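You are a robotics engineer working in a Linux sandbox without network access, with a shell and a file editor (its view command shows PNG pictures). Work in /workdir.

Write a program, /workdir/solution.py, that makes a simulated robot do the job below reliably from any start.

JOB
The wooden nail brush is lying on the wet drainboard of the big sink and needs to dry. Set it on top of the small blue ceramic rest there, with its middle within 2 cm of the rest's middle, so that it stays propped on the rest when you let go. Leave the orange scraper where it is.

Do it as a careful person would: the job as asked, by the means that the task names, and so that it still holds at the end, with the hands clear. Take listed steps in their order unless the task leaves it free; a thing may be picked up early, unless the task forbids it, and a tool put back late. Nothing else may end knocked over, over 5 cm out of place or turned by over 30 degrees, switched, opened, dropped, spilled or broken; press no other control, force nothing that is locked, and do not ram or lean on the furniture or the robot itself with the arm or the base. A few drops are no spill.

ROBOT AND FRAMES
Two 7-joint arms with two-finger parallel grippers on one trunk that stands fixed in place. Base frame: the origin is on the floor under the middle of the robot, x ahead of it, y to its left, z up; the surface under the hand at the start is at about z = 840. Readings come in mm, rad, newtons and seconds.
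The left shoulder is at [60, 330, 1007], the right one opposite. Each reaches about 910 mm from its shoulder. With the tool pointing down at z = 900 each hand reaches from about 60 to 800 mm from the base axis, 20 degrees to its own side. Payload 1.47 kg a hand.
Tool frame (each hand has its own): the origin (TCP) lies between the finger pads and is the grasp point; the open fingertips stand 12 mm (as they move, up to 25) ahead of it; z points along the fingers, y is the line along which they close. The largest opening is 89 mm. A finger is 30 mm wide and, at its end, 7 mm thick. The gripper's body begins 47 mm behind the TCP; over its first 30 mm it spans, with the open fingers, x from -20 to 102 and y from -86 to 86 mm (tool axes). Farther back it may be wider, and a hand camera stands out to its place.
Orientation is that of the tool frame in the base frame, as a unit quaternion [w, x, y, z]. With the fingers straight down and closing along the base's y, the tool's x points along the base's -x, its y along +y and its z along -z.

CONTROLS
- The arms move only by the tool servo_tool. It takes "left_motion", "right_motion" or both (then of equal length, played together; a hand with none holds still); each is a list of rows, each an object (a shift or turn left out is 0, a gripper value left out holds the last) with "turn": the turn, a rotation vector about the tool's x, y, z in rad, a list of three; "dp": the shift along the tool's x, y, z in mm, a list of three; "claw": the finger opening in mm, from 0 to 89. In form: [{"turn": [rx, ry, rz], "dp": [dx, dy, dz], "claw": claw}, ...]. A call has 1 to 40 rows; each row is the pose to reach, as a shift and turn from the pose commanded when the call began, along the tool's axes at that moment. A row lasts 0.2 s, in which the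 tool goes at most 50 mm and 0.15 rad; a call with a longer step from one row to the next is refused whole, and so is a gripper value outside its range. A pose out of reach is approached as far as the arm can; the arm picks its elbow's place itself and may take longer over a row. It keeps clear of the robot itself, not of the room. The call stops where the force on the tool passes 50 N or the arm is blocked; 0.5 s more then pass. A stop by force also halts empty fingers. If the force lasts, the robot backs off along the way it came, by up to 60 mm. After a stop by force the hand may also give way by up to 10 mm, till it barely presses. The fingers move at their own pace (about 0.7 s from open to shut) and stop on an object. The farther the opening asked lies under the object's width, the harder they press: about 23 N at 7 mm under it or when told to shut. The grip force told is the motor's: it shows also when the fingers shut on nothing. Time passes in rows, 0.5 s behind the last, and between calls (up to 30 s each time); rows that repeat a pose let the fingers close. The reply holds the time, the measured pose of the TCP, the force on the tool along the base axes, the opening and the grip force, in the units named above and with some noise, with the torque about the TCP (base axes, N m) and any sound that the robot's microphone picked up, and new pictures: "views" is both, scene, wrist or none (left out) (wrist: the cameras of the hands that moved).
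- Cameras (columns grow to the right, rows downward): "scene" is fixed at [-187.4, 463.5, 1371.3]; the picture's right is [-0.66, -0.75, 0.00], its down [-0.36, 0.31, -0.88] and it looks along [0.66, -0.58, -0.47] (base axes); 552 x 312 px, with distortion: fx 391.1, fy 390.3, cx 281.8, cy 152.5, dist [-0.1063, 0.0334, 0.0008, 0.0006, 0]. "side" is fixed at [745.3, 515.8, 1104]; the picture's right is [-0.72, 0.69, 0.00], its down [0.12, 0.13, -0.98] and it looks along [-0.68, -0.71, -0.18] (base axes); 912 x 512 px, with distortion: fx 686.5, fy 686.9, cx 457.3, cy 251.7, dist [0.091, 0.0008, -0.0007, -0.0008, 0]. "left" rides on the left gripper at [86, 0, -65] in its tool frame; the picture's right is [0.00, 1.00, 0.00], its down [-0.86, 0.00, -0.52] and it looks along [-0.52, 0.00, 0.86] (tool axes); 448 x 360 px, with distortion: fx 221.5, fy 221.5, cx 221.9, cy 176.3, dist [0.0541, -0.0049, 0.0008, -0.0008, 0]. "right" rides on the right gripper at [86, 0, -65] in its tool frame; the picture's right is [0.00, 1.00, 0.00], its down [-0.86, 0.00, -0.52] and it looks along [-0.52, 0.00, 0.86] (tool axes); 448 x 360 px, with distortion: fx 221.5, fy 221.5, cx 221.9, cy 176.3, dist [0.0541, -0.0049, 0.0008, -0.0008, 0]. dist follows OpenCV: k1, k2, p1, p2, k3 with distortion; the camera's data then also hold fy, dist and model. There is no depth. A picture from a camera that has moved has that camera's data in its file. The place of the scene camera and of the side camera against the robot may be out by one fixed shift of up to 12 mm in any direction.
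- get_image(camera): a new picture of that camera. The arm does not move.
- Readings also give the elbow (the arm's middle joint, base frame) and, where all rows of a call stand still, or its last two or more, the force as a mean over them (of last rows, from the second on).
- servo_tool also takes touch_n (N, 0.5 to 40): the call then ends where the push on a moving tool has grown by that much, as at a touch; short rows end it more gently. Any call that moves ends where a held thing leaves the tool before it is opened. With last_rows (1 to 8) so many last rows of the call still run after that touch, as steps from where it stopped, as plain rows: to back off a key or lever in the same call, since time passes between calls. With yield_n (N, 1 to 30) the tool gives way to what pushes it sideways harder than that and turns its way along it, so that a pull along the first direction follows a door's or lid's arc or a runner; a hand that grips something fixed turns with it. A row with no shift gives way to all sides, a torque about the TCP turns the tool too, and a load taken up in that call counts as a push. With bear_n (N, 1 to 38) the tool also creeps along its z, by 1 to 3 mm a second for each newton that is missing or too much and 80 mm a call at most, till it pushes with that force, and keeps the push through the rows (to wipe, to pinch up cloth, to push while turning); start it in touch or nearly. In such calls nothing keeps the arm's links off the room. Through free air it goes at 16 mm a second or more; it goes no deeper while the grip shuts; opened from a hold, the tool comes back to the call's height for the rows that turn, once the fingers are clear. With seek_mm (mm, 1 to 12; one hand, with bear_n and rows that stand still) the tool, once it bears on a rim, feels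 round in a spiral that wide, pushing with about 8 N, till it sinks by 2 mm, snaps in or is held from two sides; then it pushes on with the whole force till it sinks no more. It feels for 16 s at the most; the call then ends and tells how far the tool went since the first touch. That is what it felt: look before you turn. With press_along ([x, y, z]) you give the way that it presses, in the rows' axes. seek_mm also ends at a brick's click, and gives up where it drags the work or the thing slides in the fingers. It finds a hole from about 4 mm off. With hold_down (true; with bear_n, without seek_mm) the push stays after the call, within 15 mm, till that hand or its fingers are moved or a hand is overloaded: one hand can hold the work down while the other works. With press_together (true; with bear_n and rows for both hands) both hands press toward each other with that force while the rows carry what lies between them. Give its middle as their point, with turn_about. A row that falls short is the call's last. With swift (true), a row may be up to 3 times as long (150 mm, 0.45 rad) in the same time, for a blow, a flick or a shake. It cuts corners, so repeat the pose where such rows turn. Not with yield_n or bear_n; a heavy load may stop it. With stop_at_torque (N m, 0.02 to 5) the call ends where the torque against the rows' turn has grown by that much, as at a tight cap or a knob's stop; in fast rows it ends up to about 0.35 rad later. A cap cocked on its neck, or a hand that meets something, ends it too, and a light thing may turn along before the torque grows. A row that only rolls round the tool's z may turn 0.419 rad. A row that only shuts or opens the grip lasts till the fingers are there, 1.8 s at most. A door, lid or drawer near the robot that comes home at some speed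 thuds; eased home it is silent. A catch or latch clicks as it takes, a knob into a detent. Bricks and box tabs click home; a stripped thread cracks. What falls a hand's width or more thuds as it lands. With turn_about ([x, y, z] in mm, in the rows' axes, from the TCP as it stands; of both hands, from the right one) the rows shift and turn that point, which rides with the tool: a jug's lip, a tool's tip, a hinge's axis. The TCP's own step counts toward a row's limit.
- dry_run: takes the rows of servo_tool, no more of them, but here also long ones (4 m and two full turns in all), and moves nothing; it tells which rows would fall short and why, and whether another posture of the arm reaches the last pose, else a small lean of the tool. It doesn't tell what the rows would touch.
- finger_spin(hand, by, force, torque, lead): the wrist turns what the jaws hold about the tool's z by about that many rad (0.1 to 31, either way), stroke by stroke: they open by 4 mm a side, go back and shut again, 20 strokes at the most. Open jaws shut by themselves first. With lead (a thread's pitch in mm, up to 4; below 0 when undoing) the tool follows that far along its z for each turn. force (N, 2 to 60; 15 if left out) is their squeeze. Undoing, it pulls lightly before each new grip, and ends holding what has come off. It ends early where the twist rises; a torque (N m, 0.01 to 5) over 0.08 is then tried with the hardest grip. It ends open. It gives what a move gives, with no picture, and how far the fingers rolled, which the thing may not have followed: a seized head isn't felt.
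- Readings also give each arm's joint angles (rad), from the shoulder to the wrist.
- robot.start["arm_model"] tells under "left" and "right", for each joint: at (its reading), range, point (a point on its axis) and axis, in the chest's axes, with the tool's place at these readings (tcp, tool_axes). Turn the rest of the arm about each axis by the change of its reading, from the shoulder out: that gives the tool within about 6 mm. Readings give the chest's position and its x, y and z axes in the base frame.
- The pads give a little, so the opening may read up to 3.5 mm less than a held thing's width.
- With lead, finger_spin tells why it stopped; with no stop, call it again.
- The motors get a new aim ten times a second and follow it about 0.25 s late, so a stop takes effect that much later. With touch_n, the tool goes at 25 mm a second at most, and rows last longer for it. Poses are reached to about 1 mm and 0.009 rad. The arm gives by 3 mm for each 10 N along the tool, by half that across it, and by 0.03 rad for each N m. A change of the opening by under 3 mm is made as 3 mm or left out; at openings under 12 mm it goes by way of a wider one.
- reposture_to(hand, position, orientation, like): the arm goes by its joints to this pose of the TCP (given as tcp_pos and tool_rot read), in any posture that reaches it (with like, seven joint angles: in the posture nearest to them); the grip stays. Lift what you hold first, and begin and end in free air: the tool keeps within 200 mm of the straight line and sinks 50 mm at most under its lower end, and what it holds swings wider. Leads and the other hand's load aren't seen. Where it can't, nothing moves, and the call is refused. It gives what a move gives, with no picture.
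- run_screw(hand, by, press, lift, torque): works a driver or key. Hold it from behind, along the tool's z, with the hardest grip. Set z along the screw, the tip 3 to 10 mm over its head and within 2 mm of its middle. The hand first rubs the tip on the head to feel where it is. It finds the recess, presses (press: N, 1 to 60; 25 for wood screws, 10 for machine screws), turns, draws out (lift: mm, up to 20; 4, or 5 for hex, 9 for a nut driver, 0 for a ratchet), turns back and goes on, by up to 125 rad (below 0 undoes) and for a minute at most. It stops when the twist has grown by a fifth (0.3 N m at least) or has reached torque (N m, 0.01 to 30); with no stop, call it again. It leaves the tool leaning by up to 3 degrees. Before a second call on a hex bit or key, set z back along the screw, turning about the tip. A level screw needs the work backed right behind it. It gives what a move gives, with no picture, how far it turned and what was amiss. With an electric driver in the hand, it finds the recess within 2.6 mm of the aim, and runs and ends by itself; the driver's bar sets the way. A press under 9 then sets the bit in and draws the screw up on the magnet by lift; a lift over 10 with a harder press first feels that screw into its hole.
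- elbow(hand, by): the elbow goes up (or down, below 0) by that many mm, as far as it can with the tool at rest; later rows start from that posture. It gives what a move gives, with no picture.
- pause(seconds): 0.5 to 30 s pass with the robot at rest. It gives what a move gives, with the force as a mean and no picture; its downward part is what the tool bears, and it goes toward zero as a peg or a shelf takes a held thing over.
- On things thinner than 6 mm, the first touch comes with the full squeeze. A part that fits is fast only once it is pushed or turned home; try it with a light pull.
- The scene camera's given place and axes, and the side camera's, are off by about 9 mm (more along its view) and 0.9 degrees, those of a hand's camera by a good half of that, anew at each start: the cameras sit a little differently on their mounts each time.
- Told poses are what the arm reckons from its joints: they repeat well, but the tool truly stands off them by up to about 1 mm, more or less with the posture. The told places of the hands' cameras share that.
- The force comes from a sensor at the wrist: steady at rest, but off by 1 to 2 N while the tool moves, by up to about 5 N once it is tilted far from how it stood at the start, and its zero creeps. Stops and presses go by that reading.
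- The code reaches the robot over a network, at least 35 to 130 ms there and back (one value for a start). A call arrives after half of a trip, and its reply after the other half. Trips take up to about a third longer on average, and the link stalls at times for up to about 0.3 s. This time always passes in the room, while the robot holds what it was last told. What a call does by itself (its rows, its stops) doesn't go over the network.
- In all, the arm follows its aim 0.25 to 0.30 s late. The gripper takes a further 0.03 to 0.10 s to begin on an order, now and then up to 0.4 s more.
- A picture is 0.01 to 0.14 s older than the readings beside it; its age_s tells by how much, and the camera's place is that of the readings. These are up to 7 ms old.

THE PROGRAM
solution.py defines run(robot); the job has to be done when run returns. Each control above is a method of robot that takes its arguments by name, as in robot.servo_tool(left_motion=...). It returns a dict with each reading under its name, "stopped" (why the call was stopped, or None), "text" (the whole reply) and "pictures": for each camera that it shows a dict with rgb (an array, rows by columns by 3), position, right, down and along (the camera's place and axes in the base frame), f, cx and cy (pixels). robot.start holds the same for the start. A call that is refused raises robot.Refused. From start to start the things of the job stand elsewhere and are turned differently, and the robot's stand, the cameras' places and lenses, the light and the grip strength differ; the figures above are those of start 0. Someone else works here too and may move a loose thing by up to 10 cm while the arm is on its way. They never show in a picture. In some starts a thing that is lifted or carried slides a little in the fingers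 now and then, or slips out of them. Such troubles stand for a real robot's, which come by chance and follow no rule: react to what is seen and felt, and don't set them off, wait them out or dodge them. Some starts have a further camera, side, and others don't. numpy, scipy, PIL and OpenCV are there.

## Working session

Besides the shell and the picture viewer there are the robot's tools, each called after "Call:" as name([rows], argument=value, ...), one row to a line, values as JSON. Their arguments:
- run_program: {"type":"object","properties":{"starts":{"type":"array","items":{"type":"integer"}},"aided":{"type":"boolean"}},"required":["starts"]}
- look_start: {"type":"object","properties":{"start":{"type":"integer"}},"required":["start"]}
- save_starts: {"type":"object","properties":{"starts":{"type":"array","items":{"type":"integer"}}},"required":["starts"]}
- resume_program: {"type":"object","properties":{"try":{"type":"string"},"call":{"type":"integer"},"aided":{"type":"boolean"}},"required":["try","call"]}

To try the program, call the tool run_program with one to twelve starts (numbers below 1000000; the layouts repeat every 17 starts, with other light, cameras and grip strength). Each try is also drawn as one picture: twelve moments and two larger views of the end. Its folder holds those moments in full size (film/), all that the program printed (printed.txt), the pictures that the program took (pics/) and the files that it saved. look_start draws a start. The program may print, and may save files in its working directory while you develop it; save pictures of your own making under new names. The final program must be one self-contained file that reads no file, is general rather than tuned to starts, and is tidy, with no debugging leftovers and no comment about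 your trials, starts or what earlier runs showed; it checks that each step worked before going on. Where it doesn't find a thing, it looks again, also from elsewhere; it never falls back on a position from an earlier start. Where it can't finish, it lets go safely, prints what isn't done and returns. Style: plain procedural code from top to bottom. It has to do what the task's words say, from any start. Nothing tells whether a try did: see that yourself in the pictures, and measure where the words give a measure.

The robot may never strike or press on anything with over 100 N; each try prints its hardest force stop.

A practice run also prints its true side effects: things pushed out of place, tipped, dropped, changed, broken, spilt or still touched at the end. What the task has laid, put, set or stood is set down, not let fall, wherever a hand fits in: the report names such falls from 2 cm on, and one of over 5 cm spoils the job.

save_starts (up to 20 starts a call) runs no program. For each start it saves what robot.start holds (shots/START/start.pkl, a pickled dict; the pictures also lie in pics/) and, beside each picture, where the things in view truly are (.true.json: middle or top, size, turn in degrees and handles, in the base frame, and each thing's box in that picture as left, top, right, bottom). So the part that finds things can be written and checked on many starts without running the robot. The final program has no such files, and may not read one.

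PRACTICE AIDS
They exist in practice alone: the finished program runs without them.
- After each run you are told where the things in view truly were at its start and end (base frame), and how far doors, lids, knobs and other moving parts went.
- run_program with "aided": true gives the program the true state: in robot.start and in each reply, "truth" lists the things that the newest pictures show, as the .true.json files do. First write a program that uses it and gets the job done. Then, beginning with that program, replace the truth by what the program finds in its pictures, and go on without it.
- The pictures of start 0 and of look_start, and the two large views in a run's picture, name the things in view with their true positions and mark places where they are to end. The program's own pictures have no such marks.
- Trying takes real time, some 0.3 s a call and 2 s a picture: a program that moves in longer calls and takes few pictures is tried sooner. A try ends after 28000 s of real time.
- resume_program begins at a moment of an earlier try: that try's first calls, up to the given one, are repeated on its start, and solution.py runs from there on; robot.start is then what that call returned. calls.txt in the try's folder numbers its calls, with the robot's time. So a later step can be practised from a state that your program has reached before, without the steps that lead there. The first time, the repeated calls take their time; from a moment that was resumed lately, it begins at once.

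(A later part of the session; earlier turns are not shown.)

```bash
cd /workdir && ls && wc -l p1.py p2.py p3.py && cat p1.py
```

```text
boards.pkl
build.sh
calib.pkl
calib.py
calibf.py
collect.py
core.py
dbg.py
dev.py
exp2.py
lib0.py
mont.py
ob.py
ov.py
p1.py
p1_v1.py
p1_v2.py
p1_v3.py
p1_v4.py
p1_v5.py
p2.py
p2_v1.py
p2_v2.py
p2_v3.py
p3.py
p3_v1.py
p3_v2.py
p3_v3.py
p3_v4.py
p3_v5.py
pics
prog.py
runs
shots
sl.sh
solution.py
stage.py
start0
t1.py
t10.py
t11.py
t12.pkl
t12.py
t12b.py
t13.py
t14.py
t15.py
t16.py
t17.pkl
t17.py
t18.py
t19.py
t1r.py
t2.py
t20.py
t3.py
t4.py
t5.py
t6.py
t7.py
t8.py
t9.py
v
  408 p1.py
   83 p2.py
  540 p3.py
 1031 total
"""Set the wooden nail brush on the blue ceramic rest on the drainboard.

Lengths are in mm and angles in rad. Poses are 4 x 4 matrices. A "station" of a hand is
[x, y, z, heading, lean]: the TCP's place, the turn about the vertical, and the lean about
the closing line that raises the hand camera.
"""
import itertools

import cv2
import numpy as np
from numpy.linalg import inv, norm
from scipy.ndimage import map_coordinates
from scipy.optimize import least_squares
from scipy.spatial.transform import Rotation

# The drainboard's frame lies at the basin's near corner: x to the back, y into the basin.
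BOARD_Z = 840.0
BASIN_LENGTH = 594.0
FRONT_RIM, SIDE_RIM, BACKSPLASH = -19.0, -390.0, 660.0
RIM_HEIGHT, RIM_RADIUS = 60.0, 26.0

# The brush's frame lies in its middle, z from the bristles to the wood. The rest's lies under its middle.
BRUSH = np.array([47.6, 18.0, 16.7])        # half sizes
WOOD = np.array([47.6, 18.0, 9.6])
REST = np.array([25.5, 7.6, 14.7])          # half length, half width, height
LIES = (0.0, np.pi, 1.45, -1.45)            # the brush's roll on its bristles, its back and its sides

OPEN, GRIP, SLIDE = 89.0, 26.0, 14.0        # openings of the fingers
PAD = 13.0                  # from the TCP to the part of the pads that takes the wood
SHOULDER = {"left": (60, 330, 1007), "right": (60, -330, 1007)}
OTHER = {"left": "right", "right": "left"}
LOOK_HEIGHT = 120.0         # of the empty hand over its grasp, for looking and travelling
CARRY_HEIGHT = 16.0         # of the carried brush over its place on the rest
# Offsets from the rest, along and across the hand's heading, at which the camera sees it past the held brush.
VIEW_OFFSETS = ((68, 0), (55, 40), (55, -40), (30, 58), (30, -58), (0, 72), (0, -72))


# ---------------------------------------------------------------- geometry

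def frame(position=(0, 0, 0), turn=(0, 0, 0)):
    pose = np.eye(4)
    pose[:3, :3] = cv2.Rodrigues(np.array(turn, float))[0]
    pose[:3, 3] = position
    return pose


def apply(pose, points):
    return np.asarray(points, float) @ pose[:3, :3].T + pose[:3, 3]


def heading_of(pose):
    return np.arctan2(pose[1, 0], pose[0, 0])


def roll_of(pose):
    return np.arctan2(pose[2, 1], pose[2, 2])


def on_its_side(brush):
    return abs(brush[2, 2]) < 0.7


def on_its_back(brush):
    return brush[2, 2] < -0.7


def half_height(brush):
    return BRUSH[1] if on_its_side(brush) else BRUSH[2]


def nearest(angle, to, period):
    return to + (angle - to + period / 2) % period - period / 2


def ramp(value, zero, one):
    return np.clip((value - zero) / (one - zero), 0, 1)


def box(xs, ys, zs):
    return np.array(list(itertools.product(xs, ys, zs)), float)


def wood_shape():
    """A shape is a list of convex parts, each given by its corners."""
    corner, edge = 12.5, 3.2
    around, up = np.meshgrid(np.radians(np.arange(7.5, 360, 15)), np.radians([-90, -45, -1, 1, 45, 90]))
    radius = corner - edge + edge * np.cos(up)
    rounding = np.stack([radius * np.cos(around), radius * np.sin(around), edge * np.sin(up)], -1).reshape(-1, 3)
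    return [rounding + np.sign(rounding) * (WOOD - [corner, corner, edge]) + BRUSH - WOOD]


def rest_shapes():
    """The rest's hollow top alone, and the whole rest."""
    top, whole = [], []
    profile = np.array([[-25.2, -23, 14.3], [-10, -10, 9.5], [10, 10, 9.5], [25.2, 23, 14.3]])
    for ends in zip(profile, profile[1:]):
        top.append(np.vstack([box([x], (-REST[1], REST[1]), [z]) for x, _, z in ends]))
        whole.append(np.vstack([top[-1], box([foot for _, foot, _ in ends], (-REST[1], REST[1]), [0])]))
    return top, whole


def fingertip(opening):
    """How far the fingertips stand ahead of the TCP."""
    return np.interp(opening, [36, 45, 60, 75, 89], [24.0, 23.3, 20.8, 17.0, 11.5])


def finger_shape(opening):
    tip, parts = fingertip(opening), []
    for s in (-1, 1):
        y = s * (opening / 2 + np.array([0.2, 1.7, 8.0, 10.7]))
        parts += [box((-14.9, 13.3), y[[0, 2]], (tip - 50, tip - 0.2)),
                  box((-15.0, 14.4), y[[1, 2]], (tip - 50, tip)),
                  box((-15.0, 12.3), y[[1, 3]], (tip - 50, tip - 14.7))]
    return parts


WOOD_SHAPE = wood_shape()
REST_TOP, REST_SHAPE = rest_shapes()
REST_SURROUNDS = [box((-60, 60), (-20, 20), (0, REST[2]))]
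BRISTLE_SHAPE = [box((-40, 40), (-13.5, 13.5), (-BRUSH[2], BRUSH[2] - 2 * WOOD[2]))]
BRUSH_POINTS = np.vstack(WOOD_SHAPE + BRISTLE_SHAPE)


# ---------------------------------------------------------------- pictures

def make_view(picture):
    """A picture with its camera's pose and maps of how wood-like, blue, dark and bristly it is."""
    view = {key: picture[key] for key in ("f", "cx", "cy")}
    view["fy"], view["dist"] = picture.get("fy", picture["f"]), picture.get("dist", np.zeros(5))
    axes = np.array([picture["right"], picture["down"], picture["along"]], float).T
    view["pose"] = frame(picture["position"], Rotation.from_matrix(axes).as_rotvec())
    view["image"] = cv2.GaussianBlur(picture["rgb"].astype(np.float32), (0, 0), 0.7)
    log = np.log(view["image"] + 8)
    red, yellow, light = log[..., 0] - log[..., 1], log[..., 1] - log[..., 2], view["image"].mean(-1)
    steel = (light >= np.percentile(light, 45)) & (light < 240) & (abs(red) < 0.2) & (abs(yellow) < 0.25)
    if steel.sum() < 100:
        steel = light >= 0
    red, yellow = red - np.median(red[steel]), yellow - np.median(yellow[steel])
    view["light"] = light = light / (np.median(light[steel]) + 1)
    not_orange = ramp(red, 0.42, 0.32) * ramp(red + yellow, 0.85, 0.70)
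    view["wood"] = ramp(yellow, 0.10, 0.22) * not_orange * ramp(light, 0.10, 0.20)
    view["blue"] = ramp(-red - yellow, 0.25, 0.65) * ramp(light, 0.10, 0.20)
    view["dark"] = ramp(light, 0.55, 0.33)
    smooth = cv2.GaussianBlur(light, (0, 0), 1.5)
    rough = cv2.GaussianBlur(abs(light - smooth) / (smooth + 0.2), (0, 0), 1.5)
    view["bristly"] = ramp(rough, 0.02, 0.04) * ramp(cv2.GaussianBlur(view["wood"], (0, 0), 1.5), 0.98, 0.85)
    view["hidden"] = np.zeros(light.shape, np.uint8)
    return view


def project(view, points):
    """Pixels of points given in the base frame."""
    local = (points - view["pose"][:3, 3]) @ view["pose"][:3, :3]
    depth = np.maximum(local[..., 2], 5.0)
    x, y = local[..., 0] / depth, local[..., 1] / depth
    k1, k2, p1, p2, k3 = view["dist"]
    r = np.minimum(x * x + y * y, 2.0)
    gain = 1 + r * (k1 + r * (k2 + r * k3))
    u = x * gain + 2 * p1 * x * y + p2 * (r + 2 * x * x)
    v = y * gain + 2 * p2 * x * y + p1 * (r + 2 * y * y)
    return np.stack([view["f"] * u + view["cx"], view["fy"] * v + view["cy"]], -1)


def onto_level(view, pixels, z):
    """Where the rays through these pixels meet the level z."""
    lens = np.array([[view["f"], 0, view["cx"]], [0, view["fy"], view["cy"]], [0, 0, 1]])
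    flat = cv2.undistortPoints(pixels.astype(float)[:, None], lens, np.array(view["dist"], float))[:, 0]
    rays = np.c_[flat, np.ones(len(flat))] @ view["pose"][:3, :3].T
    origin = view["pose"][:3, 3]
    return origin + rays * (z - origin[2]) / np.minimum(rays[:, 2:], -0.01)


def sample(image, pixels, outside=0):
    return map_coordinates(image, [pixels[..., 1], pixels[..., 0]], order=1, cval=outside, output=np.float32)


def silhouette(view, parts, pose, grow=0):
    mask = np.zeros_like(view["hidden"])
    for part in parts:
        corners = np.clip(project(view, apply(pose, part)), -5000, 5000)
        cv2.fillConvexPoly(mask, cv2.convexHull(np.round(corners).astype(np.int32)), 1)
    return (cv2.dilate if grow > 0 else cv2.erode)(mask, np.ones((2 * abs(grow) + 1,) * 2, np.uint8))


def outline(view, parts, screens, pose):
    """Points of a shape (in its own frame) on its outline in the picture, and the outward normals.

    screens: further parts that only hide the shape.
    """
    rings = []
    for part in [*parts, *screens]:
        corners = project(view, apply(pose, part))
        order = cv2.convexHull(corners.astype(np.float32), returnPoints=False)[:, 0]
        along = np.roll(corners[order], -1, 0) - corners[order]
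        length = norm(along, axis=1) + 1e-9
        rings.append((part[order], corners[order], length, along[:, ::-1] * [1, -1] / length[:, None]))
    points, normals = [], []
    for k, (corners, _, length, out) in enumerate(rings[:len(parts)]):
        ends = np.cumsum(length)
        way = np.linspace(0, ends[-1], int(np.clip(ends[-1] / 2, 24, 200)), endpoint=False)
        side = np.searchsorted(ends, way)
        back = ((ends[side] - way) / length[side])[:, None]
        own = corners[side] * back + np.roll(corners, -1, 0)[side] * (1 - back)
        beyond = project(view, apply(pose, own)) + out[side]
        free = np.ones(len(own), bool)
        for _, pixels, _, other in rings[:k] + rings[k + 1:]:
            free &= (beyond @ other.T - (pixels * other).sum(1)).max(1) > 0
        points.append(own[free])
        normals.append(out[side][free])
    return np.vstack(points), np.vstack(normals)


def find_edges(view, colour, pixels, normals, reach):
    """Along each normal, the sharpest edge at which the colour ends, and whether there is one.

    Glare bleaches the blue glaze, so there other edges count too, if less.
    """
    steps = np.arange(-reach - 2, reach + 2.1, 0.5)
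    rays = pixels[:, None] + steps[:, None] * normals[:, None]
    like = sample(view[colour], rays)
    shade = np.stack([sample(view["image"][..., c], rays) for c in range(3)], -1)
    slope = norm(shade[:, 5:-3] - shade[:, 3:-5], axis=2)
    blocked = sample(view["hidden"], rays, outside=1) > 0
    ending = np.maximum(ramp(like[:, :-8] - like[:, 8:], 0.2, 0.6), 0.25 * (colour == "blue"))
    score = slope * ending * ~(blocked[:, :-8] | blocked[:, 8:])
    row, best = np.arange(len(score)), np.clip(score.argmax(1), 1, score.shape[1] - 2)
    before, peak, after = (slope[row, best + k] for k in (-1, 0, 1))
    fine = np.clip(0.5 * (after - before) / np.maximum(2 * peak - before - after, 1e-3), -1, 1)
    found = (score[row, best] > 4) & ~blocked[:, len(steps) // 2]
    return pixels + (steps[4:-4][best] + 0.5 * fine)[:, None] * normals, found


def fit(view, parts, colour, guess, slack, reaches=(10, 6, 4, 2), screens=()):
    """Fit a shape's outline to the picture's edges.

    slack: how far the guess may be out along (mm) and about (degrees) its own axes.
    Returns the pose, the share of the outline in sight, and the share of that which lies on edges.
    """
    unit = np.r_[slack[:3], np.radians(slack[3:])]
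    change = np.zeros(6)

    def moved(change):
        return guess @ frame(*np.split(change * unit, 2))

    def misfit(change, points, normals, edges, scale):
        gap = ((project(view, apply(moved(change), points)) - edges) * normals).sum(1) / scale
        return np.r_[0.6 * np.sign(gap) * np.sqrt(np.log1p(gap ** 2)), change]

    for reach in reaches:
        points, normals = outline(view, parts, screens, moved(change))
        pixels = project(view, apply(moved(change), points))
        edges, found = find_edges(view, colour, pixels, normals, reach)
        if found.sum() < 8:
            return moved(change), 0.0, 0.0
        change = least_squares(misfit, change, max_nfev=15,
                               args=(points[found], normals[found], edges[found], max(0.7, reach / 4))).x
    pixels = project(view, apply(moved(change), points))
    in_sight = sample(view["hidden"], pixels + 2 * normals, outside=1) == 0
    on_edge = found & (abs(((pixels - edges) * normals).sum(1)) < 1.5)
    return moved(change), in_sight.mean(), (on_edge & in_sight).sum() / max(in_sight.sum(), 1)


def fit_mount(view, tool, mount, opening):
    """The camera's pose in the tool frame, from where it sees the fingers, and how well they fit."""
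    camera = tool @ mount
    view = dict(view, pose=camera)
    fingers = [apply(inv(mount), part) for part in finger_shape(opening)]
    view["hidden"] = silhouette(view, [box((-30, 30), (-80, 80), (-36, -24))], tool)
    fits = [fit(view, fingers, "dark", camera @ frame([0, 0, ahead]), (5, 5, 6, 0.7, 0.7, 0.7), (24, 14, 8, 4, 2))
            for ahead in (0, -8, 8)]
    seen, _, support = max(fits, key=lambda result: result[2])
    return mount @ inv(seen) @ camera, support


def find_board(views):
    """The drainboard's frame, from the dark basin beside it, and the contrast of the basin's edges."""
    cell, corner = 2.0, np.array([-100.0, -900.0])
    grid = np.stack(np.meshgrid(corner[0] + cell * np.arange(700), corner[1] + cell * np.arange(900), [BOARD_Z],
                                indexing="ij"), -1)[:, :, 0]
    total, count = np.zeros(grid.shape[:2]), np.zeros(grid.shape[:2])
    for view in views:
        pixels = project(view, grid)
        seen = sample(view["hidden"], pixels, outside=1) == 0
        total += seen * np.log(np.clip(sample(view["light"], pixels), 0.2, 1.2))
        count += seen
    top = np.pad(np.where(count > 0, total / np.maximum(count, 1), np.nan), 1, constant_values=np.nan)

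    def brightness(places, points):
        cos, sin = np.cos(places[:, 2:]), np.sin(places[:, 2:])
        x = places[:, :1] + cos * points[:, 0] - sin * points[:, 1]
        y = places[:, 1:2] + sin * points[:, 0] + cos * points[:, 1]
        return top[np.clip((x - corner[0]) / cell + 1.5, 0, top.shape[0] - 1).astype(int),
                   np.clip((y - corner[1]) / cell + 1.5, 0, top.shape[1] - 1).astype(int)]

    long_side, short_side = np.linspace(20, BASIN_LENGTH - 20, 20), np.linspace(20, 240, 8)
    edge = np.vstack([box(long_side, [0], [0]), box((0, BASIN_LENGTH), short_side, [0])])[:, :2]
    inward = np.array([[0, 1]] * 20 + [[1, 0]] * 8 + [[-1, 0]] * 8)
    middle = box(long_side[::2], (-300, -180, -90, -45), [0])[:, :2]
    best = np.array([350.0, 200.0, 0.0])
    for step, turn, counts in ((12, 3, (25, 40, 25)), (4, 1, (5, 5, 4)), (1.5, 0.3, (4, 4, 4))):
        places = best + box(*(np.arange(-n, n + 1) for n in counts)) * [step, step, np.radians(turn)]
        band = inward * (step + 1.5)
        contrast = np.nansum(np.clip(brightness(places, edge - band) - brightness(places, edge + band), -0.8, 0.8), 1)
        score = contrast + np.nansum(np.minimum(brightness(places, middle) + 0.4, 0), 1)
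        best = places[score.argmax()]
    return frame([best[0], best[1], BOARD_Z], [0, 0, best[2]]), contrast[score.argmax()] / len(edge)


def on_board(board, point, margin=0.0):
    x, y, _ = apply(inv(board), point)
    return FRONT_RIM + margin < x < BACKSPLASH - margin and SIDE_RIM + margin < y < -margin


def blobs(view, colour, board, height, area):
    """Place and heading of each patch of this colour on the board, or pair of patches, that has about this area."""
    mask = ((view[colour] > 0.5) & (view["hidden"] == 0)).astype(np.uint8)
    for step in (cv2.MORPH_CLOSE, cv2.MORPH_OPEN):
        mask = cv2.morphologyEx(mask, step, np.ones((3, 3), np.uint8))
    contours = sorted(cv2.findContours(mask, cv2.RETR_EXTERNAL, cv2.CHAIN_APPROX_NONE)[0], key=len, reverse=True)
    patches = [onto_level(view, contour[:, 0], board[2, 3] + height) for contour in contours if len(contour) >= 16]
    patches = [patch for patch in patches if on_board(board, patch.mean(0), -10)]
    if len(patches) > 1:
        patches.insert(0, np.vstack(patches[:2]))
    found = []
    for patch in patches:
        moments = cv2.moments(cv2.convexHull(patch[:, :2].astype(np.float32)))
        if 0.15 * area < moments["m00"] < 4 * area:
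            place = np.array([moments["m10"], moments["m01"]]) / moments["m00"]
            found.append((place, 0.5 * np.arctan2(2 * moments["mu11"], moments["mu20"] - moments["mu02"])))
    return found


def mean_in(view, kind, mask):
    inside = (mask > 0) & (view["hidden"] == 0)
    return view[kind][inside].sum() / max(inside.sum(), 1)


def fit_rest(view, guess, shape):
    """The rest's pose near a guess, and how well it matches the picture (0 to 1)."""
    pose, in_sight, support = fit(view, shape, "blue", guess, (30, 30, 0.5, 0.1, 0.1, 40))
    inside, around = silhouette(view, REST_SHAPE, pose, 2), silhouette(view, REST_SURROUNDS, pose)
    covered = view["blue"][inside > 0].sum() / max(view["blue"][(inside | around) > 0].sum(), 1)
    blue = mean_in(view, "blue", silhouette(view, shape, pose))
    if in_sight < 0.45 or support < 0.55 or covered < 0.75 or blue < 0.15:
        return pose, 0.0
    return pose, in_sight * support * covered


def fit_brush(view, guess, slack, full_sight=1.0):
    """The brush's pose near a guess, and how well it matches the picture (about 1 at best).

    slack: along, across and up (mm), and in roll, pitch and heading (degrees).
    full_sight: the share of the outline that counts as the whole brush being in sight.
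    """
    slack = np.array(slack)[[0, 2, 1, 3, 5, 4]] if on_its_side(guess) else slack
    bristles_in_front = bool(apply(inv(guess), view["pose"][:3, 3])[2] < -BRUSH[2])
    pose, in_sight, support = fit(view, WOOD_SHAPE, "wood", guess, slack, screens=BRISTLE_SHAPE * bristles_in_front)
    wood, core, around = (silhouette(view, WOOD_SHAPE, pose, grow) for grow in (0, -4, 3))
    bristles = silhouette(view, BRISTLE_SHAPE, pose)
    front, in_sight = bristles * bristles_in_front, min(in_sight / full_sight, 1.0)
    if in_sight < 0.45 or support < 0.55 or mean_in(view, "wood", wood > front) < 0.6:
        return pose, 0.0
    bristles, core = (bristles > around) | (front > 0), core > front
    texture = (bristles.sum() * (2 * mean_in(view, "bristly", bristles) - 1)
               - core.sum() * mean_in(view, "bristly", core))
    rolled = nearest(roll_of(pose) - roll_of(guess), 0, 2 * np.pi)
    strayed = ((pose[2, 3] - guess[2, 3]) / 30) ** 2 + (rolled / 0.6) ** 2
    return pose, in_sight * support * (1 + 0.4 * texture / wood.sum()) / (1 + strayed)


def best_of(fits, enough=0.9):
    """The best pose and its quality; earlier fits win ties. The pose is None if no fit is good."""
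    best = None, 0.0
    for pose, quality in fits:
        if quality > best[1] + 0.03:
            best = pose, quality
        if quality > enough:
            break
    return best


def follow_brush(view, guesses, slack=(6, 6, 3, 4, 8, 6)):
    """The pose of a brush between the fingers, which hide much of it, or None."""
    return best_of(fit_brush(view, guess, slack, full_sight=0.3) for guess in guesses)[0]


def spot_rest(view, board, expected=None):
    """The rest's glazed sides look blue or grey with the light, and glare may hide a part of its top."""
    guesses = [frame([*place, board[2, 3]], [0, 0, heading + turn]) @ frame([shift, 0, 0])
               for place, heading in blobs(view, "blue", board, 11, 4 * REST[0] * REST[1])
               for turn, shift in ((0, 0), (0, -11), (0, 11), (-0.6, 0), (0.6, 0))]
    guesses += [] if expected is None else [expected]
    return best_of(fit_rest(view, guess, shape) for guess in guesses for shape in (REST_TOP, REST_SHAPE))


def spot_brush(view, board):
    """The brush may lie on the board or on the rest, any side up; in doubt it stands on the board."""
    fits = []
    for lie, support, turn in itertools.product(LIES, (0, REST[2]), (0, -0.4, 0.4)):
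        height = support + BRUSH[2] + (BRUSH[2] - WOOD[2]) * np.cos(lie)
        for place, heading in blobs(view, "wood", board, height + 3, 4 * WOOD[0] * WOOD[1]):
            wood = frame([*place, board[2, 3] + height], [0, 0, heading + turn]) @ frame(turn=[lie, 0, 0])
            pose, quality = fit_brush(view, wood @ frame(WOOD - BRUSH), (30, 8, 8, 4, 6, 20))
            fits.append((pose, quality * (0.88 if lie else 1) * (0.95 if support else 1)))
    return best_of(fits, enough=np.inf)


SPOT = {"brush": spot_brush, "rest": spot_rest}
```

```bash
cd /workdir && cat p2.py && cat p3.py
```

```text
# ---------------------------------------------------------------- moving

def tool_pose(station):
    return frame(station[:3], [0, 0, station[3]]) @ frame(turn=[0, np.pi + station[4], 0])


def raised(station, by):
    return station + [0, 0, by, 0, 0]


def tool_now(job, hand):
    w, x, y, z = job["now"][hand + "_tool_rot"]
    return frame(job["now"][hand + "_tcp_pos"], Rotation.from_quat([x, y, z, w]).as_rotvec())


def station_now(job, hand):
    """The heading counts on through whole turns, so that the wrist is not wound up."""
    tool = tool_now(job, hand)
    heading = nearest(np.arctan2(-tool[0, 1], tool[1, 1]), job["heading"][hand], 2 * np.pi)
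    return np.r_[tool[:3, 3], heading, np.arctan2(tool[2, 0], -tool[2, 2])]


def opening_now(job, hand):
    return job["now"][hand + "_gripper_width"]


def rows_for(job, hand, stations, claw=None):
    start, rows, turn = inv(tool_now(job, hand)), [], np.zeros(3)
    for station in stations:
        step = start @ tool_pose(station)
        short = Rotation.from_matrix(step[:3, :3]).as_rotvec()
        long = short * (1 - 2 * np.pi / max(norm(short), 1e-9))
        turn = min(short, long, key=lambda option: norm(option - turn))
        rows.append({"dp": step[:3, 3].tolist(), "turn": turn.tolist()})
        if claw is not None:
            rows[-1]["claw"] = float(claw)
    return rows


def servo(job, hand, rows, **options):
    job["now"] = job["robot"].servo_tool(**{hand + "_motion": rows}, **options)
    job["heading"][hand] = station_now(job, hand)[3]
    return job["now"]["stopped"]


def move(job, hand, goal, claw=None, pace=30.0):
    """Go to a station in a straight line, easing in and out. Tells whether the hand got there."""
    for _ in range(8):
        start = station_now(job, hand)
        way = goal - start
        count = max(norm(way[:3]) / pace, norm(way[3:]) / 0.09, 1.0)
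        share = min(1.0, 26 / count)
        t = np.linspace(0, 1, int(np.ceil(count * share)) + 1)[1:]
        if servo(job, hand, rows_for(job, hand, start + np.outer(t * t * (3 - 2 * t), way * share), claw)):
            return False
        if share == 1.0:
            break
    miss = goal - station_now(job, hand)
    return norm(miss[:3]) < 6 and norm(miss[3:]) < 0.05


def feel(job, hand, goal, pace, force=2.5):
    """Go slowly to a station. Tells whether a touch stopped the hand on the way."""
    start = station_now(job, hand)
    count = int(np.clip(np.ceil(max(norm((goal - start)[:3]) / pace, norm((goal - start)[3:]) / 0.05)), 1, 40))
    return bool(servo(job, hand, rows_for(job, hand, np.linspace(start, goal, count + 1)[1:]), touch_n=force))


def set_claw(job, hand, opening):
    servo(job, hand, [{"claw": float(opening)}] * 3)
    return opening_now(job, hand)


def reachable(job, hand, stations):
    path = [station_now(job, hand)]
    for station in stations:
        path += list(np.linspace(path[-1], station, int(abs(station[3] - path[-1][3]) / 0.8) + 2)[1:])
    try:
        return "short" not in job["robot"].dry_run(**{hand + "_motion": rows_for(job, hand, path[1:])})["text"]
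    except job["robot"].Refused:
        return False


# ---------------------------------------------------------------- planning

def hand_points(opening):
    """Points on the outside of the hand, in the tool frame."""
    tip, half = fingertip(opening), opening / 2
    profile = [(8, 0), (8, 7), (8, 14), (10.7, 15), (10.7, 26), (11, 37), (17, 42), (30, 58), (44, 72)]
    fingers = [box((-15, 0, 15), (-half - out, half + out), [tip - up]) for out, up in profile]
    return np.vstack(fingers + [box((-38, 38), (-50, 0, 50), [-47]), box((70, 102), (-20, 20), [-47]),
                                box([-68], (-20, 20), [-72]), box((-55, 55), (-55, 55), (-150, -280))])


def clearance(job, station, opening, hold=None, shifts=((0, 0, 0),)):
    """How far the hand and what it holds stay from the rim and the backsplash, for each shift of the station."""
    points = hand_points(opening)
    if hold is not None:
        points = np.vstack([points, apply(hold, BRUSH_POINTS)])
    points = apply(tool_pose(station), points) + np.asarray(shifts, float)[:, None]
    x, y, z = np.moveaxis(apply(inv(job["board"]), points), -1, 0)
    inside = np.minimum(x - FRONT_RIM, y - SIDE_RIM) + RIM_RADIUS
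    above = z - RIM_HEIGHT + RIM_RADIUS
    rim = np.hypot(np.maximum(inside, 0), np.maximum(above, 0)) + np.minimum(np.maximum(inside, above), 0)
    return np.minimum(rim - RIM_RADIUS, BACKSPLASH - x).min(1)


def room_at_rest(job, station, opening):
    """How far the fingers, and the gap between them, stay from the rest."""
    top = box(np.linspace(-REST[0], REST[0], 9), (-REST[1], REST[1]), [REST[2]])
    x, y, z = apply(inv(tool_pose(station)) @ job["rest"], top).T
    return np.max([abs(x) - 15, abs(y) - opening / 2 - 9, z - fingertip(opening)], 0).min()


def widest_opening(job, station, openings):
    for opening in openings:
        if clearance(job, station, opening)[0] > 4 and room_at_rest(job, station, opening) > 1:
            return opening
    return openings[-1]


def strain(job, hand, station):
    """A cost that rises as the arm nears its full stretch or the wrist the end of its roll."""
    shoulder = apply(inv(tool_pose(station)), SHOULDER[hand])
    stretch = np.hypot(norm(shoulder[:2]) - 76, shoulder[2] + 247)
    now = station_now(job, hand)
    bearing = [np.arctan2(s[1] - SHOULDER[hand][1], s[0] - SHOULDER[hand][0]) for s in (now, station)]
    turn = station[3] - now[3] - (bearing[1] - bearing[0])
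    roll = job["now"][hand + "_joint angles"][6] + (turn if hand == "left" else -turn)
    return 0.4 * max(stretch - 600, 0) + 20 * max(stretch - 635, 0) + 60 * max(abs(roll) - 2.7, 0)


def new_hold(lean, gap, shift):
    """The brush's pose in the tool frame, given the lean, the gap under the fingertips and the shift along it."""
    pad_height = gap + (fingertip(2 * BRUSH[1]) - PAD) * np.cos(lean) + 15 * np.sin(lean)
    return frame([0, 0, PAD]) @ inv(tool_pose([-shift, 0, pad_height - BRUSH[2], 0, lean]))


def station_for(hold, middle, heading):
    """The station at which the held brush lies level, with its middle here."""
    station = np.array([0, 0, 0, heading, np.arctan(hold[2, 0] / hold[0, 0])])
    station[:3] = middle - apply(tool_pose(station), hold[:3, 3])
    return station


def basin_risk(job, station, hold):
    """A cost for holding the brush near the edge of the basin."""
    return max(apply(inv(job["board"]) @ tool_pose(station), hold[:3, 3])[1] + 50, 0)


def rest_risk(job, station, hold):
    """A cost for holding the brush over the rest."""
    spine = apply(tool_pose(station) @ hold, box((-35, 0, 35), [0], [0]))
    return max(55 - norm((spine - job["rest"][:3, 3])[:, :2], axis=1).min(), 0)


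def choose_route(job, hand, goal):
    """Stations of a low, level way to the goal that keeps off the rim and, if it can, the rest and the basin."""
    hold, start = job["hold"], station_now(job, hand)
    start[2] = goal[2]
    across = np.array([start[1] - goal[1], goal[0] - start[0], 0]) / max(norm((goal - start)[:2]), 100)
    wanted = min(6, *(clearance(job, station, 2 * BRUSH[1], hold)[0] for station in (start, goal))) - 1
    best_cost, best = np.inf, None
    for extra, aside, turned in itertools.product((0, 12, 24, 36, 50), (0, 50, -50, 100, -100), (0.5, 0, 1)):
        straight = aside == 0 and turned == 0.5
        between = np.r_[(start + goal)[:3] / 2 + aside * across, (start + turned * (goal - start))[3:]]
        cost = 2 * extra + (0 if straight else 4 + strain(job, hand, between))
        if cost < best_cost:
            legs = np.linspace(start, between, 8, endpoint=False), np.linspace(between, goal, 9)
            path = raised(np.vstack(legs), extra)
            room = min(clearance(job, station, 2 * BRUSH[1], hold)[0] for station in path)
            risk = np.array([rest_risk(job, station, hold) + 2 * basin_risk(job, station, hold) for station in path])
            cost += 40 * max(wanted - room, 0)
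            cost += norm(np.diff(path[:, :2], axis=0), axis=1) @ (0.1 + 0.005 * (risk[1:] + risk[:-1]))
            if cost < best_cost:
                best_cost, best = cost, path[::16 if straight else 8]
    return best


def viewpoints(job, hand, hold, end):
    """Costs and stations, best first, for looking at the rest before going to a station on it."""
    around = frame(job["rest"][:3, 3], [0, 0, end[3]])
    shifts = apply(around, [[along * (1 + 0.7 * end[4]), across, 0] for along, across in VIEW_OFFSETS]) - end[:3]
    shifts[:, 2] = CARRY_HEIGHT
    options = []
    for (_, across), shift, room in zip(VIEW_OFFSETS, shifts, clearance(job, end, 2 * BRUSH[1], hold, shifts)):
        station = end + np.r_[shift, 0, 0]
        cost = (8 * max(10 - room, 0) + strain(job, hand, station) + 0.7 * basin_risk(job, station, hold)
                + 0.12 * abs(across) + 0.1 * norm(station[:2] - job["brush"][:2, 3]))
        options.append((cost, station))
    return sorted(options, key=lambda option: option[0])


def placings(job, hand, hold):
    """Costs and stations for laying the brush on the rest.

    Best is centred and lengthwise, or crosswise for a brush on its side. Near the rim or the end of
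    the reach it may go askew or a little off centre.
    """
    rest = job["rest"]
    offsets = box(np.linspace(-12, 12, 9), np.linspace(-3, 3, 5), [0])
    shifts = offsets @ rest[:3, :3].T
    middle = apply(rest, [0, 0, REST[2] + half_height(job["brush"])])
    first = nearest(heading_of(rest), job["heading"][hand], np.pi)
    options = []
    for skew in np.radians(np.arange(-360, 361, 10)):
        station = station_for(hold, middle, first + skew)
        cost = strain(job, hand, station)
        cost += 60 * abs(np.cos(skew)) if on_its_side(job["brush"]) else 14 * abs(np.sin(skew))
        if cost < 150:
            cost += viewpoints(job, hand, hold, station)[0][0]
            room = clearance(job, station, 42, hold, shifts) - job["margin"]
            costs = cost + offsets ** 2 @ [0.1, 1.2, 0] + 2 * np.maximum(10 - room, 0) + 10 * np.maximum(2 - room, 0)
            options.append((costs.min(), station + np.r_[shifts[costs.argmin()], 0, 0]))
    return options


def grasps(job, hand):
    """Plans for the whole job with this hand, best first: cost, hold, grasp station and station on the rest."""
    brush, heading = job["brush"], job["heading"][hand]
    gaps = (6, 10) if on_its_back(brush) else (7, 17)
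    plans = []
    for shift, lean, gap in itertools.product((0, 18, 32), (0.0, 0.25, 0.45, 0.62), gaps):
        hold = new_hold(lean, gap, shift)
        base_cost = shift + 40 * lean + 1.5 * gap + 30 * sum(np.allclose(hold, other) for other in job["poor_holds"])
        if plans and base_cost > min(plan[0] for plan in plans):
            continue
        ends = placings(job, hand, hold)
        for half_turns in range(-2, 3):
            grasp = station_for(hold, brush[:3, 3], nearest(heading_of(brush), heading, np.pi) + half_turns * np.pi)
            cost = (base_cost + 2 * abs(grasp[3] - heading)
                    + strain(job, hand, grasp) + strain(job, hand, raised(grasp, LOOK_HEIGHT))
                    + 4 * max(8 - clearance(job, grasp, 46)[0], 0) + 15 * max(2 - room_at_rest(job, grasp, 50), 0))
            plans += [(cost + end_cost + 3 * abs(end[3] - grasp[3]), hold, grasp, end) for end_cost, end in ends]
    return sorted((plan for plan in plans if plan[0] < 400), key=lambda plan: plan[0])


def choose_grasp(job, hand):
    for _, hold, grasp, end in grasps(job, hand)[:40]:
        _, viewpoint = viewpoints(job, hand, hold, end)[0]
        if reachable(job, hand, [raised(grasp, LOOK_HEIGHT), grasp, raised(grasp, 60), viewpoint, end]):
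            return hold, grasp
    return None


def choose_placing(job, hand):
    heading = job["heading"][hand]
    options = sorted(placings(job, hand, job["hold"]), key=lambda option: option[0] + 6 * abs(option[1][3] - heading))
    for _, end in options[:20]:
        if reachable(job, hand, [viewpoints(job, hand, job["hold"], end)[0][1], end]):
            return end
    return None


# ---------------------------------------------------------------- looking

def hand_view(job, hand, picture):
    """A view of a hand camera. Open fingers in sight tell how the camera sits on its mount."""
    view, tool, opening = make_view(picture), tool_now(job, hand), opening_now(job, hand)
    mount = job["mounts"].setdefault(hand, {"told": inv(tool) @ view["pose"], "fitted": None, "support": 0.35})
    if opening > OPEN - 2 and mount["support"] < 0.95:
        fitted, support = fit_mount(view, tool, mount["told"], opening)
        if support > mount["support"]:
            mount.update(fitted=fitted, support=support)
    view["tool"] = tool
    view["pose"] = tool @ (mount["told"] if mount["fitted"] is None else mount["fitted"])
    knuckles = [box((-18, 18), s * (opening / 2 + np.array([-2, 25])), fingertip(opening) - np.array([36, 60]))
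                for s in (-1, 1)]
    view["hidden"] = silhouette(view, finger_shape(opening) + knuckles, tool, grow=2)
    return view


def look(job, hand):
    servo(job, hand, [{"dp": [0, 0, 0]}], views="wrist")
    return hand_view(job, hand, job["now"]["pictures"][hand])


def fixed_views(job):
    names = [name for name in job["robot"].start["pictures"] if name not in SHOULDER]
    return [make_view(job["robot"].get_image(camera=name)["pictures"][name]) for name in names]


def spot_in(job, thing, views):
    """The thing's pose from the view that shows it best; the hand cameras are the more exact."""
    best, best_quality = None, 0.0
    for view in views:
        pose, quality = SPOT[thing](view, job["board"])
        quality *= 1.0 if "tool" in view else 0.7
        if quality > best_quality:
            best, best_quality = pose, quality
    return best


def travel(job, hand, goal, claw=OPEN):
    """Take the empty hand to a station by way of the air over the rim."""
    start = station_now(job, hand)
    safe = job["board"][2, 3] + RIM_HEIGHT + 60
    if start[2] < safe:
        move(job, hand, raised(start, safe - start[2]), pace=15)
    return move(job, hand, goal, claw)


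def use_hand(job, hand):
    """Make room for this hand: the other goes out to its own side."""
    if job["hand"] != hand:
        idle = OTHER[hand]
        travel(job, idle, np.array([300, np.sign(SHOULDER[idle][1]) * 450, 1100, job["heading"][idle], 0]))
        job["hand"] = hand


def look_over(job, hand, point, height):
    """A view of a point of the board from above, with the hand turned only as far as its wrist needs."""
    options = []
    for heading in job["heading"][hand] + np.radians(np.arange(-180, 181, 30)):
        for back in (0.3 * height, 0.7 * height, 1.2 * height):
            station = np.array([point[0] - back * np.cos(heading), point[1] - back * np.sin(heading),
                                job["board"][2, 3] + height, heading, 0])
            if clearance(job, station, OPEN)[0] > 40 and station[0] > 250:
                cost = strain(job, hand, station) + 8 * abs(heading - job["heading"][hand]) + 0.05 * back
                options.append((cost, station))
    for _, station in sorted(options, key=lambda option: option[0])[:8]:
        if reachable(job, hand, [station]):
            travel(job, hand, station)
            break
    return look(job, hand)


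def search(job, thing):
    """Look for a thing with all cameras, and then from places along the board."""
    hand = job["hand"] or "right"
    views = [look(job, "left"), look(job, "right")] + fixed_views(job)
    job[thing] = spot_in(job, thing, views)
    for x, y in ((150, -195), (400, -195), (580, -195), (60, -320), (60, -70), (330, -330), (330, -60)):
        if job[thing] is None:
            use_hand(job, hand)
            job[thing] = spot_in(job, thing, [look_over(job, hand, apply(job["board"], [x, y, 0]), 220)])
    return job[thing] is not None


def survey(job):
    """Find the board and the things on it. If the first pictures do not show them all, each hand looks anew."""
    pictures = job["robot"].start["pictures"]
    job["overviews"] = [hand_view(job, hand, pictures[hand]) for hand in SHOULDER]
    fixed = [make_view(picture) for name, picture in pictures.items() if name not in SHOULDER]
    for hand, y in ((None, None), ("left", 150), ("right", -50)):
        if hand:
            print("The board or a thing on it is not in sight; looking from elsewhere.")
            use_hand(job, hand)
            travel(job, hand, np.array([380, y, 1160, job["heading"][hand], 0]))
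            job["overviews"] = job["overviews"][1:] + [look(job, hand)]
        job["board"], contrast = find_board(job["overviews"])
        for thing in SPOT:
            job[thing] = spot_in(job, thing, job["overviews"] + fixed)
        if contrast >= 0.2 and all(job[thing] is not None for thing in SPOT):
            break
    return contrast >= 0.2


def same_place(a, b, distance, angle):
    return norm(a[:2, 3] - b[:2, 3]) < distance and abs(a[:3, 0] @ b[:3, 0]) > np.cos(angle)


def rest_has_moved(job, view):
    """Take the rest's pose from a view that shows it well. Tells whether it is no longer where it was."""
    expected, (rest, quality) = job["rest"], spot_rest(view, job["board"], job["rest"])
    if quality > 0.7:
        job["rest"] = rest
    return not same_place(job["rest"], expected, 10, 0.3)


def holding(job, hand):
    return GRIP + 3 < opening_now(job, hand) < 2 * BRUSH[1] + 5 and job["now"][hand + "_grasp_force"] > 4


def look_at_hold(job, hand):
    """Update where the brush sits in the fingers. Gives the view with the brush masked, or None if it is gone."""
    if not holding(job, hand):
        return None
    view = look(job, hand)
    tool, middle = view["tool"], job["hold"][:3, 3]
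    slack, pitches = (12, 1, 8, 0.3, 12, 0.5), (0, -0.25, 0.25, -0.5, 0.5)
    if on_its_back(tool @ job["hold"]):       # the bristles hide the far end, and with it the pitch
        slack, pitches = (6, 1, 4, 0.3, 0.3, 0.5), (0,)
    guesses = [tool @ frame(middle + [x, 0, z], [0, pitch, 0]) @ frame(-middle) @ job["hold"]
               for pitch in pitches for z in (0, 9, 18) for x in (0, -14, 14)]
    brush = follow_brush(view, guesses, slack)
    if brush is None or not holding(job, hand):
        return None
    job["hold"], job["brush"] = inv(tool) @ brush, brush
    view["hidden"] |= silhouette(view, [BRUSH_POINTS], brush, grow=1)
    return view


# ---------------------------------------------------------------- the steps of the job

def slide_clear(job, hand, grasp):
    """Slide the brush away from the rim, with the fingertips on top of it, till there is room for this grasp."""
    print("The brush lies too near the rim; sliding it clear.")
    shifts = box(np.arange(-40, 41, 5), np.arange(-40, 41, 5), [0])
    room = clearance(job, grasp, 52, shifts=shifts) - job["margin"]
    shift = shifts[np.argmin(norm(shifts, axis=1) + 5 * np.maximum(10 - room, 0))]
    height = job["board"][2, 3] + 2 * half_height(job["brush"]) + fingertip(SLIDE)
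    top = np.r_[job["brush"][:2, 3], height, grasp[3], 0]
    if move(job, hand, raised(top, 45), SLIDE, pace=10) and feel(job, hand, raised(top, -8), pace=2, force=3):
        here = station_now(job, hand)
        if here[2] < height + 8:
            servo(job, hand, rows_for(job, hand, np.linspace(here, here + np.r_[shift, 0, 0], 14)), bear_n=5)
    job["brush"] = None


def pick_up(job, hand, hold, grasp):
    """Come down on the brush in stages, looking at each, and take it. Tells whether it is in the hand."""
    opening = widest_opening(job, grasp, (58, 52, 47, 43))
    for height in (LOOK_HEIGHT, 48, 0):
        if height == LOOK_HEIGHT:
            arrived = travel(job, hand, raised(grasp, height))
        elif height:
            arrived = move(job, hand, raised(grasp, height), opening, pace=15)
        else:
            move(job, hand, raised(grasp, 42), pace=5)
            arrived = not feel(job, hand, grasp, pace=3.5, force=4) or station_now(job, hand)[2] < grasp[2] + 4
        view, expected = look(job, hand), job["brush"]
        job["brush"] = spot_brush(view, job["board"])[0] if height else follow_brush(view, [expected])
        if not arrived:
            print("The way to the brush is blocked; planning anew.")
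            job["poor_holds"].append(hold)
            job["margin"] += 3 * (clearance(job, grasp, opening)[0] < job["margin"] + 12)
            return False
        if (rest_has_moved(job, view) or job["brush"] is None
                or not same_place(job["brush"], expected, 9 + height / 7, 0.15)):
            print("Things are not where they were; planning anew.")
            return False
        grasp = station_for(hold, job["brush"][:3, 3], nearest(heading_of(job["brush"]), grasp[3], np.pi))
        cramped = clearance(job, grasp, 45)[0] < job["margin"] + 2
        if height == LOOK_HEIGHT and cramped and not same_place(job["brush"], job["rest"], 25, np.pi):
            slide_clear(job, hand, grasp)
            return False
    set_claw(job, hand, GRIP)
    seen = (inv(tool_now(job, hand) @ hold) @ job["brush"])[:3, :3]
    squared = max(Rotation.create_group("O"), key=lambda turn: (turn.as_matrix() * seen).sum())
    job["hold"], job["origin"] = hold @ frame(turn=squared.as_rotvec()), station_now(job, hand)
    if look_at_hold(job, hand):
        return True
    print("The fingers did not get the brush; trying again.")
    set_claw(job, hand, opening)
    job["hold"] = job["brush"] = None
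    return False


def carry(job, hand, goal):
    """Carry the brush to a station, no higher than it takes to clear the rest and the rim."""
    lifted, *route = choose_route(job, hand, goal)
    if lifted[2] > station_now(job, hand)[2] + 3:
        move(job, hand, lifted, pace=10)
    return all(holding(job, hand) and move(job, hand, station, pace=20) for station in route) and holding(job, hand)


def confirm_rest(job, view):
    """Tells whether the view past the held brush shows the rest where it was expected."""
    expected, (rest, quality) = job["rest"], spot_rest(view, job["board"], job["rest"])
    if rest is None:
        print("The rest is not in sight; looking for it.")
        rest = spot_in(job, "rest", fixed_views(job))
    if rest is not None:
        job["rest"] = rest
    return quality > 0 and same_place(rest, expected, 15 if quality > 0.6 else 3, 0.3)


def over_rest(job, brush):
    """Whether the brush lies level, with its middle well inside the rest's top and at the height of lying on it."""
    x, y, z = apply(inv(job["rest"]), brush[:3, 3])
    askew = min(abs(nearest(roll_of(brush), lie, 2 * np.pi) - lie) for lie in LIES)
    level = abs(brush[2, 0]) < 0.12 and askew < 0.2
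    return level and abs(x) < 16 and abs(y) < 5.5 and abs(z - REST[2] - half_height(brush)) < 6


def lower_onto_rest(job, hand, end):
    """Lower the brush till it touches. Tells whether it is the rest that bears it, in the right place."""
    middle = (tool_pose(end) @ job["hold"])[:3, 3]
    view = carry(job, hand, raised(end, CARRY_HEIGHT)) and look_at_hold(job, hand)
    if not view or rest_has_moved(job, view):
        return False
    end = station_for(job["hold"], middle, end[3])
    move(job, hand, raised(end, max(station_now(job, hand)[2] - end[2], 10)), pace=5)
    touched = feel(job, hand, raised(end, 5), pace=3) or feel(job, hand, raised(end, -7), pace=0.8, force=2)
    if not look_at_hold(job, hand):
        return False
    if touched and job["brush"][2, 3] > middle[2] + 5:
        job["margin"] += 3
        return False
    return touched and over_rest(job, job["brush"])


def let_go(job, hand):
    """Open a little and see whether the brush stays put; if it tips, take hold of it again."""
    before = job["brush"]
    set_claw(job, hand, widest_opening(job, station_now(job, hand), (48, 45, 42)))
    after = follow_brush(look(job, hand), [before])
    settling = 6 if on_its_side(before) else 3
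    if after is not None and same_place(after, before, settling, 0.1) and over_rest(job, after):
        job["hold"] = None
        return True
    print("The brush does not stay put; taking hold of it again.")
    set_claw(job, hand, GRIP)
    return False


def set_on_rest(job, hand):
    """Bring the held brush to the rest and leave it there. Tells whether that worked."""
    for rank in (0, 0, 1, 2, 0, 0):
        end = choose_placing(job, hand)
        if end is None:
            return False
        options = viewpoints(job, hand, job["hold"], end)
        options = [station for cost, station in options if cost < options[0][0] + 30]
        carry(job, hand, options[rank % len(options)])
        view = look_at_hold(job, hand)
        if view is None:
            return False
        if confirm_rest(job, view):
            end = choose_placing(job, hand)
            if end is not None and lower_onto_rest(job, hand, end) and let_go(job, hand):
                return True
            if not holding(job, hand):
                return False
    job["rest_in_doubt"] = True
    return False


def put_back(job, hand):
    """Set the brush down where it was taken, if it is still in the hand, and open the fingers."""
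    if holding(job, hand):
        print("Setting the brush down again.")
        origin = job["origin"]
        if carry(job, hand, raised(origin, REST[2] + CARRY_HEIGHT)):
            feel(job, hand, raised(origin, -20), pace=2)
    else:
        print("The brush has slipped out of the fingers; looking for it.")
    set_claw(job, hand, widest_opening(job, station_now(job, hand), (52, 47, 43)))
    job["hold"] = job["brush"] = None


def draw_back(job, hand):
    """Lift the empty hand straight up to where it overlooks the place under it."""
    here = station_now(job, hand)
    rise = job["board"][2, 3] + 30 + LOOK_HEIGHT - here[2]
    if rise > 80:
        move(job, hand, raised(here, 36), pace=6)
    if rise > 0:
        move(job, hand, raised(here, rise), pace=15)
    set_claw(job, hand, OPEN)


def stays_on_rest(job, hand):
    """Lift the fingers clear, wait, and see whether the brush lies on the rest."""
    move(job, hand, raised(station_now(job, hand), 48), pace=6)
    job["robot"].pause(seconds=1.5)
    view = look(job, hand)
    job["brush"], _ = spot_brush(view, job["board"])
    rest_has_moved(job, view)
    return job["brush"] is not None and over_rest(job, job["brush"])


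def get_ready(job):
    """Choose the hand and its grasp. A hand that is new to the job first takes a look over the board."""
    plans = {hand: grasps(job, hand) for hand in SHOULDER}
    costs = {hand: plans[hand][0][0] + 25 * (hand != job["hand"]) for hand in plans if plans[hand]}
    for hand in sorted(costs, key=costs.get):
        use_hand(job, hand)
        if hand not in job["checked"]:
            job["checked"].add(hand)
            view = look_over(job, hand, apply(job["board"], [220, -195, 0]), 200)
            job["overviews"].append(view)
            job["board"], _ = find_board(job["overviews"])
            for thing in SPOT:
                pose, quality = SPOT[thing](view, job["board"])
                if quality > 0.75:
                    job[thing] = pose
        plan = choose_grasp(job, hand)
        if plan is not None:
            return hand, *plan
    return None


def do_job(job):
    """Returns what is not done, or None."""
    if not survey(job):
        return "the drainboard was not found"
    for _ in range(15):
        if job.pop("rest_in_doubt", False):
            job["rest"] = None
        for thing in SPOT:
            if job[thing] is None and not search(job, thing):
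                return f"the {thing} was not found"
        plan = get_ready(job)
        if plan is None:
            return "neither hand reaches both the brush and the rest"
        hand, hold, grasp = plan
        done = pick_up(job, hand, hold, grasp) and set_on_rest(job, hand) and stays_on_rest(job, hand)
        if holding(job, hand):
            job["poor_holds"].append(hold)
        if job["hold"] is not None:
            put_back(job, hand)
        draw_back(job, hand)
        if done:
            return None
    return "the brush could not be set on the rest"


def run(robot):
    job = {"robot": robot, "now": robot.start, "heading": {"left": 0.0, "right": 0.0}, "mounts": {},
           "hand": None, "checked": set(), "hold": None, "poor_holds": [], "margin": 0.0}
    try:
        trouble = do_job(job)
    except robot.Refused as refusal:
        trouble = f"a move was refused ({refusal})"
        if job["hold"] is not None:
            put_back(job, job["hand"])
        if job["hand"]:
            draw_back(job, job["hand"])
    print(f"Not done: {trouble}." if trouble else "The brush lies on the rest.")
```

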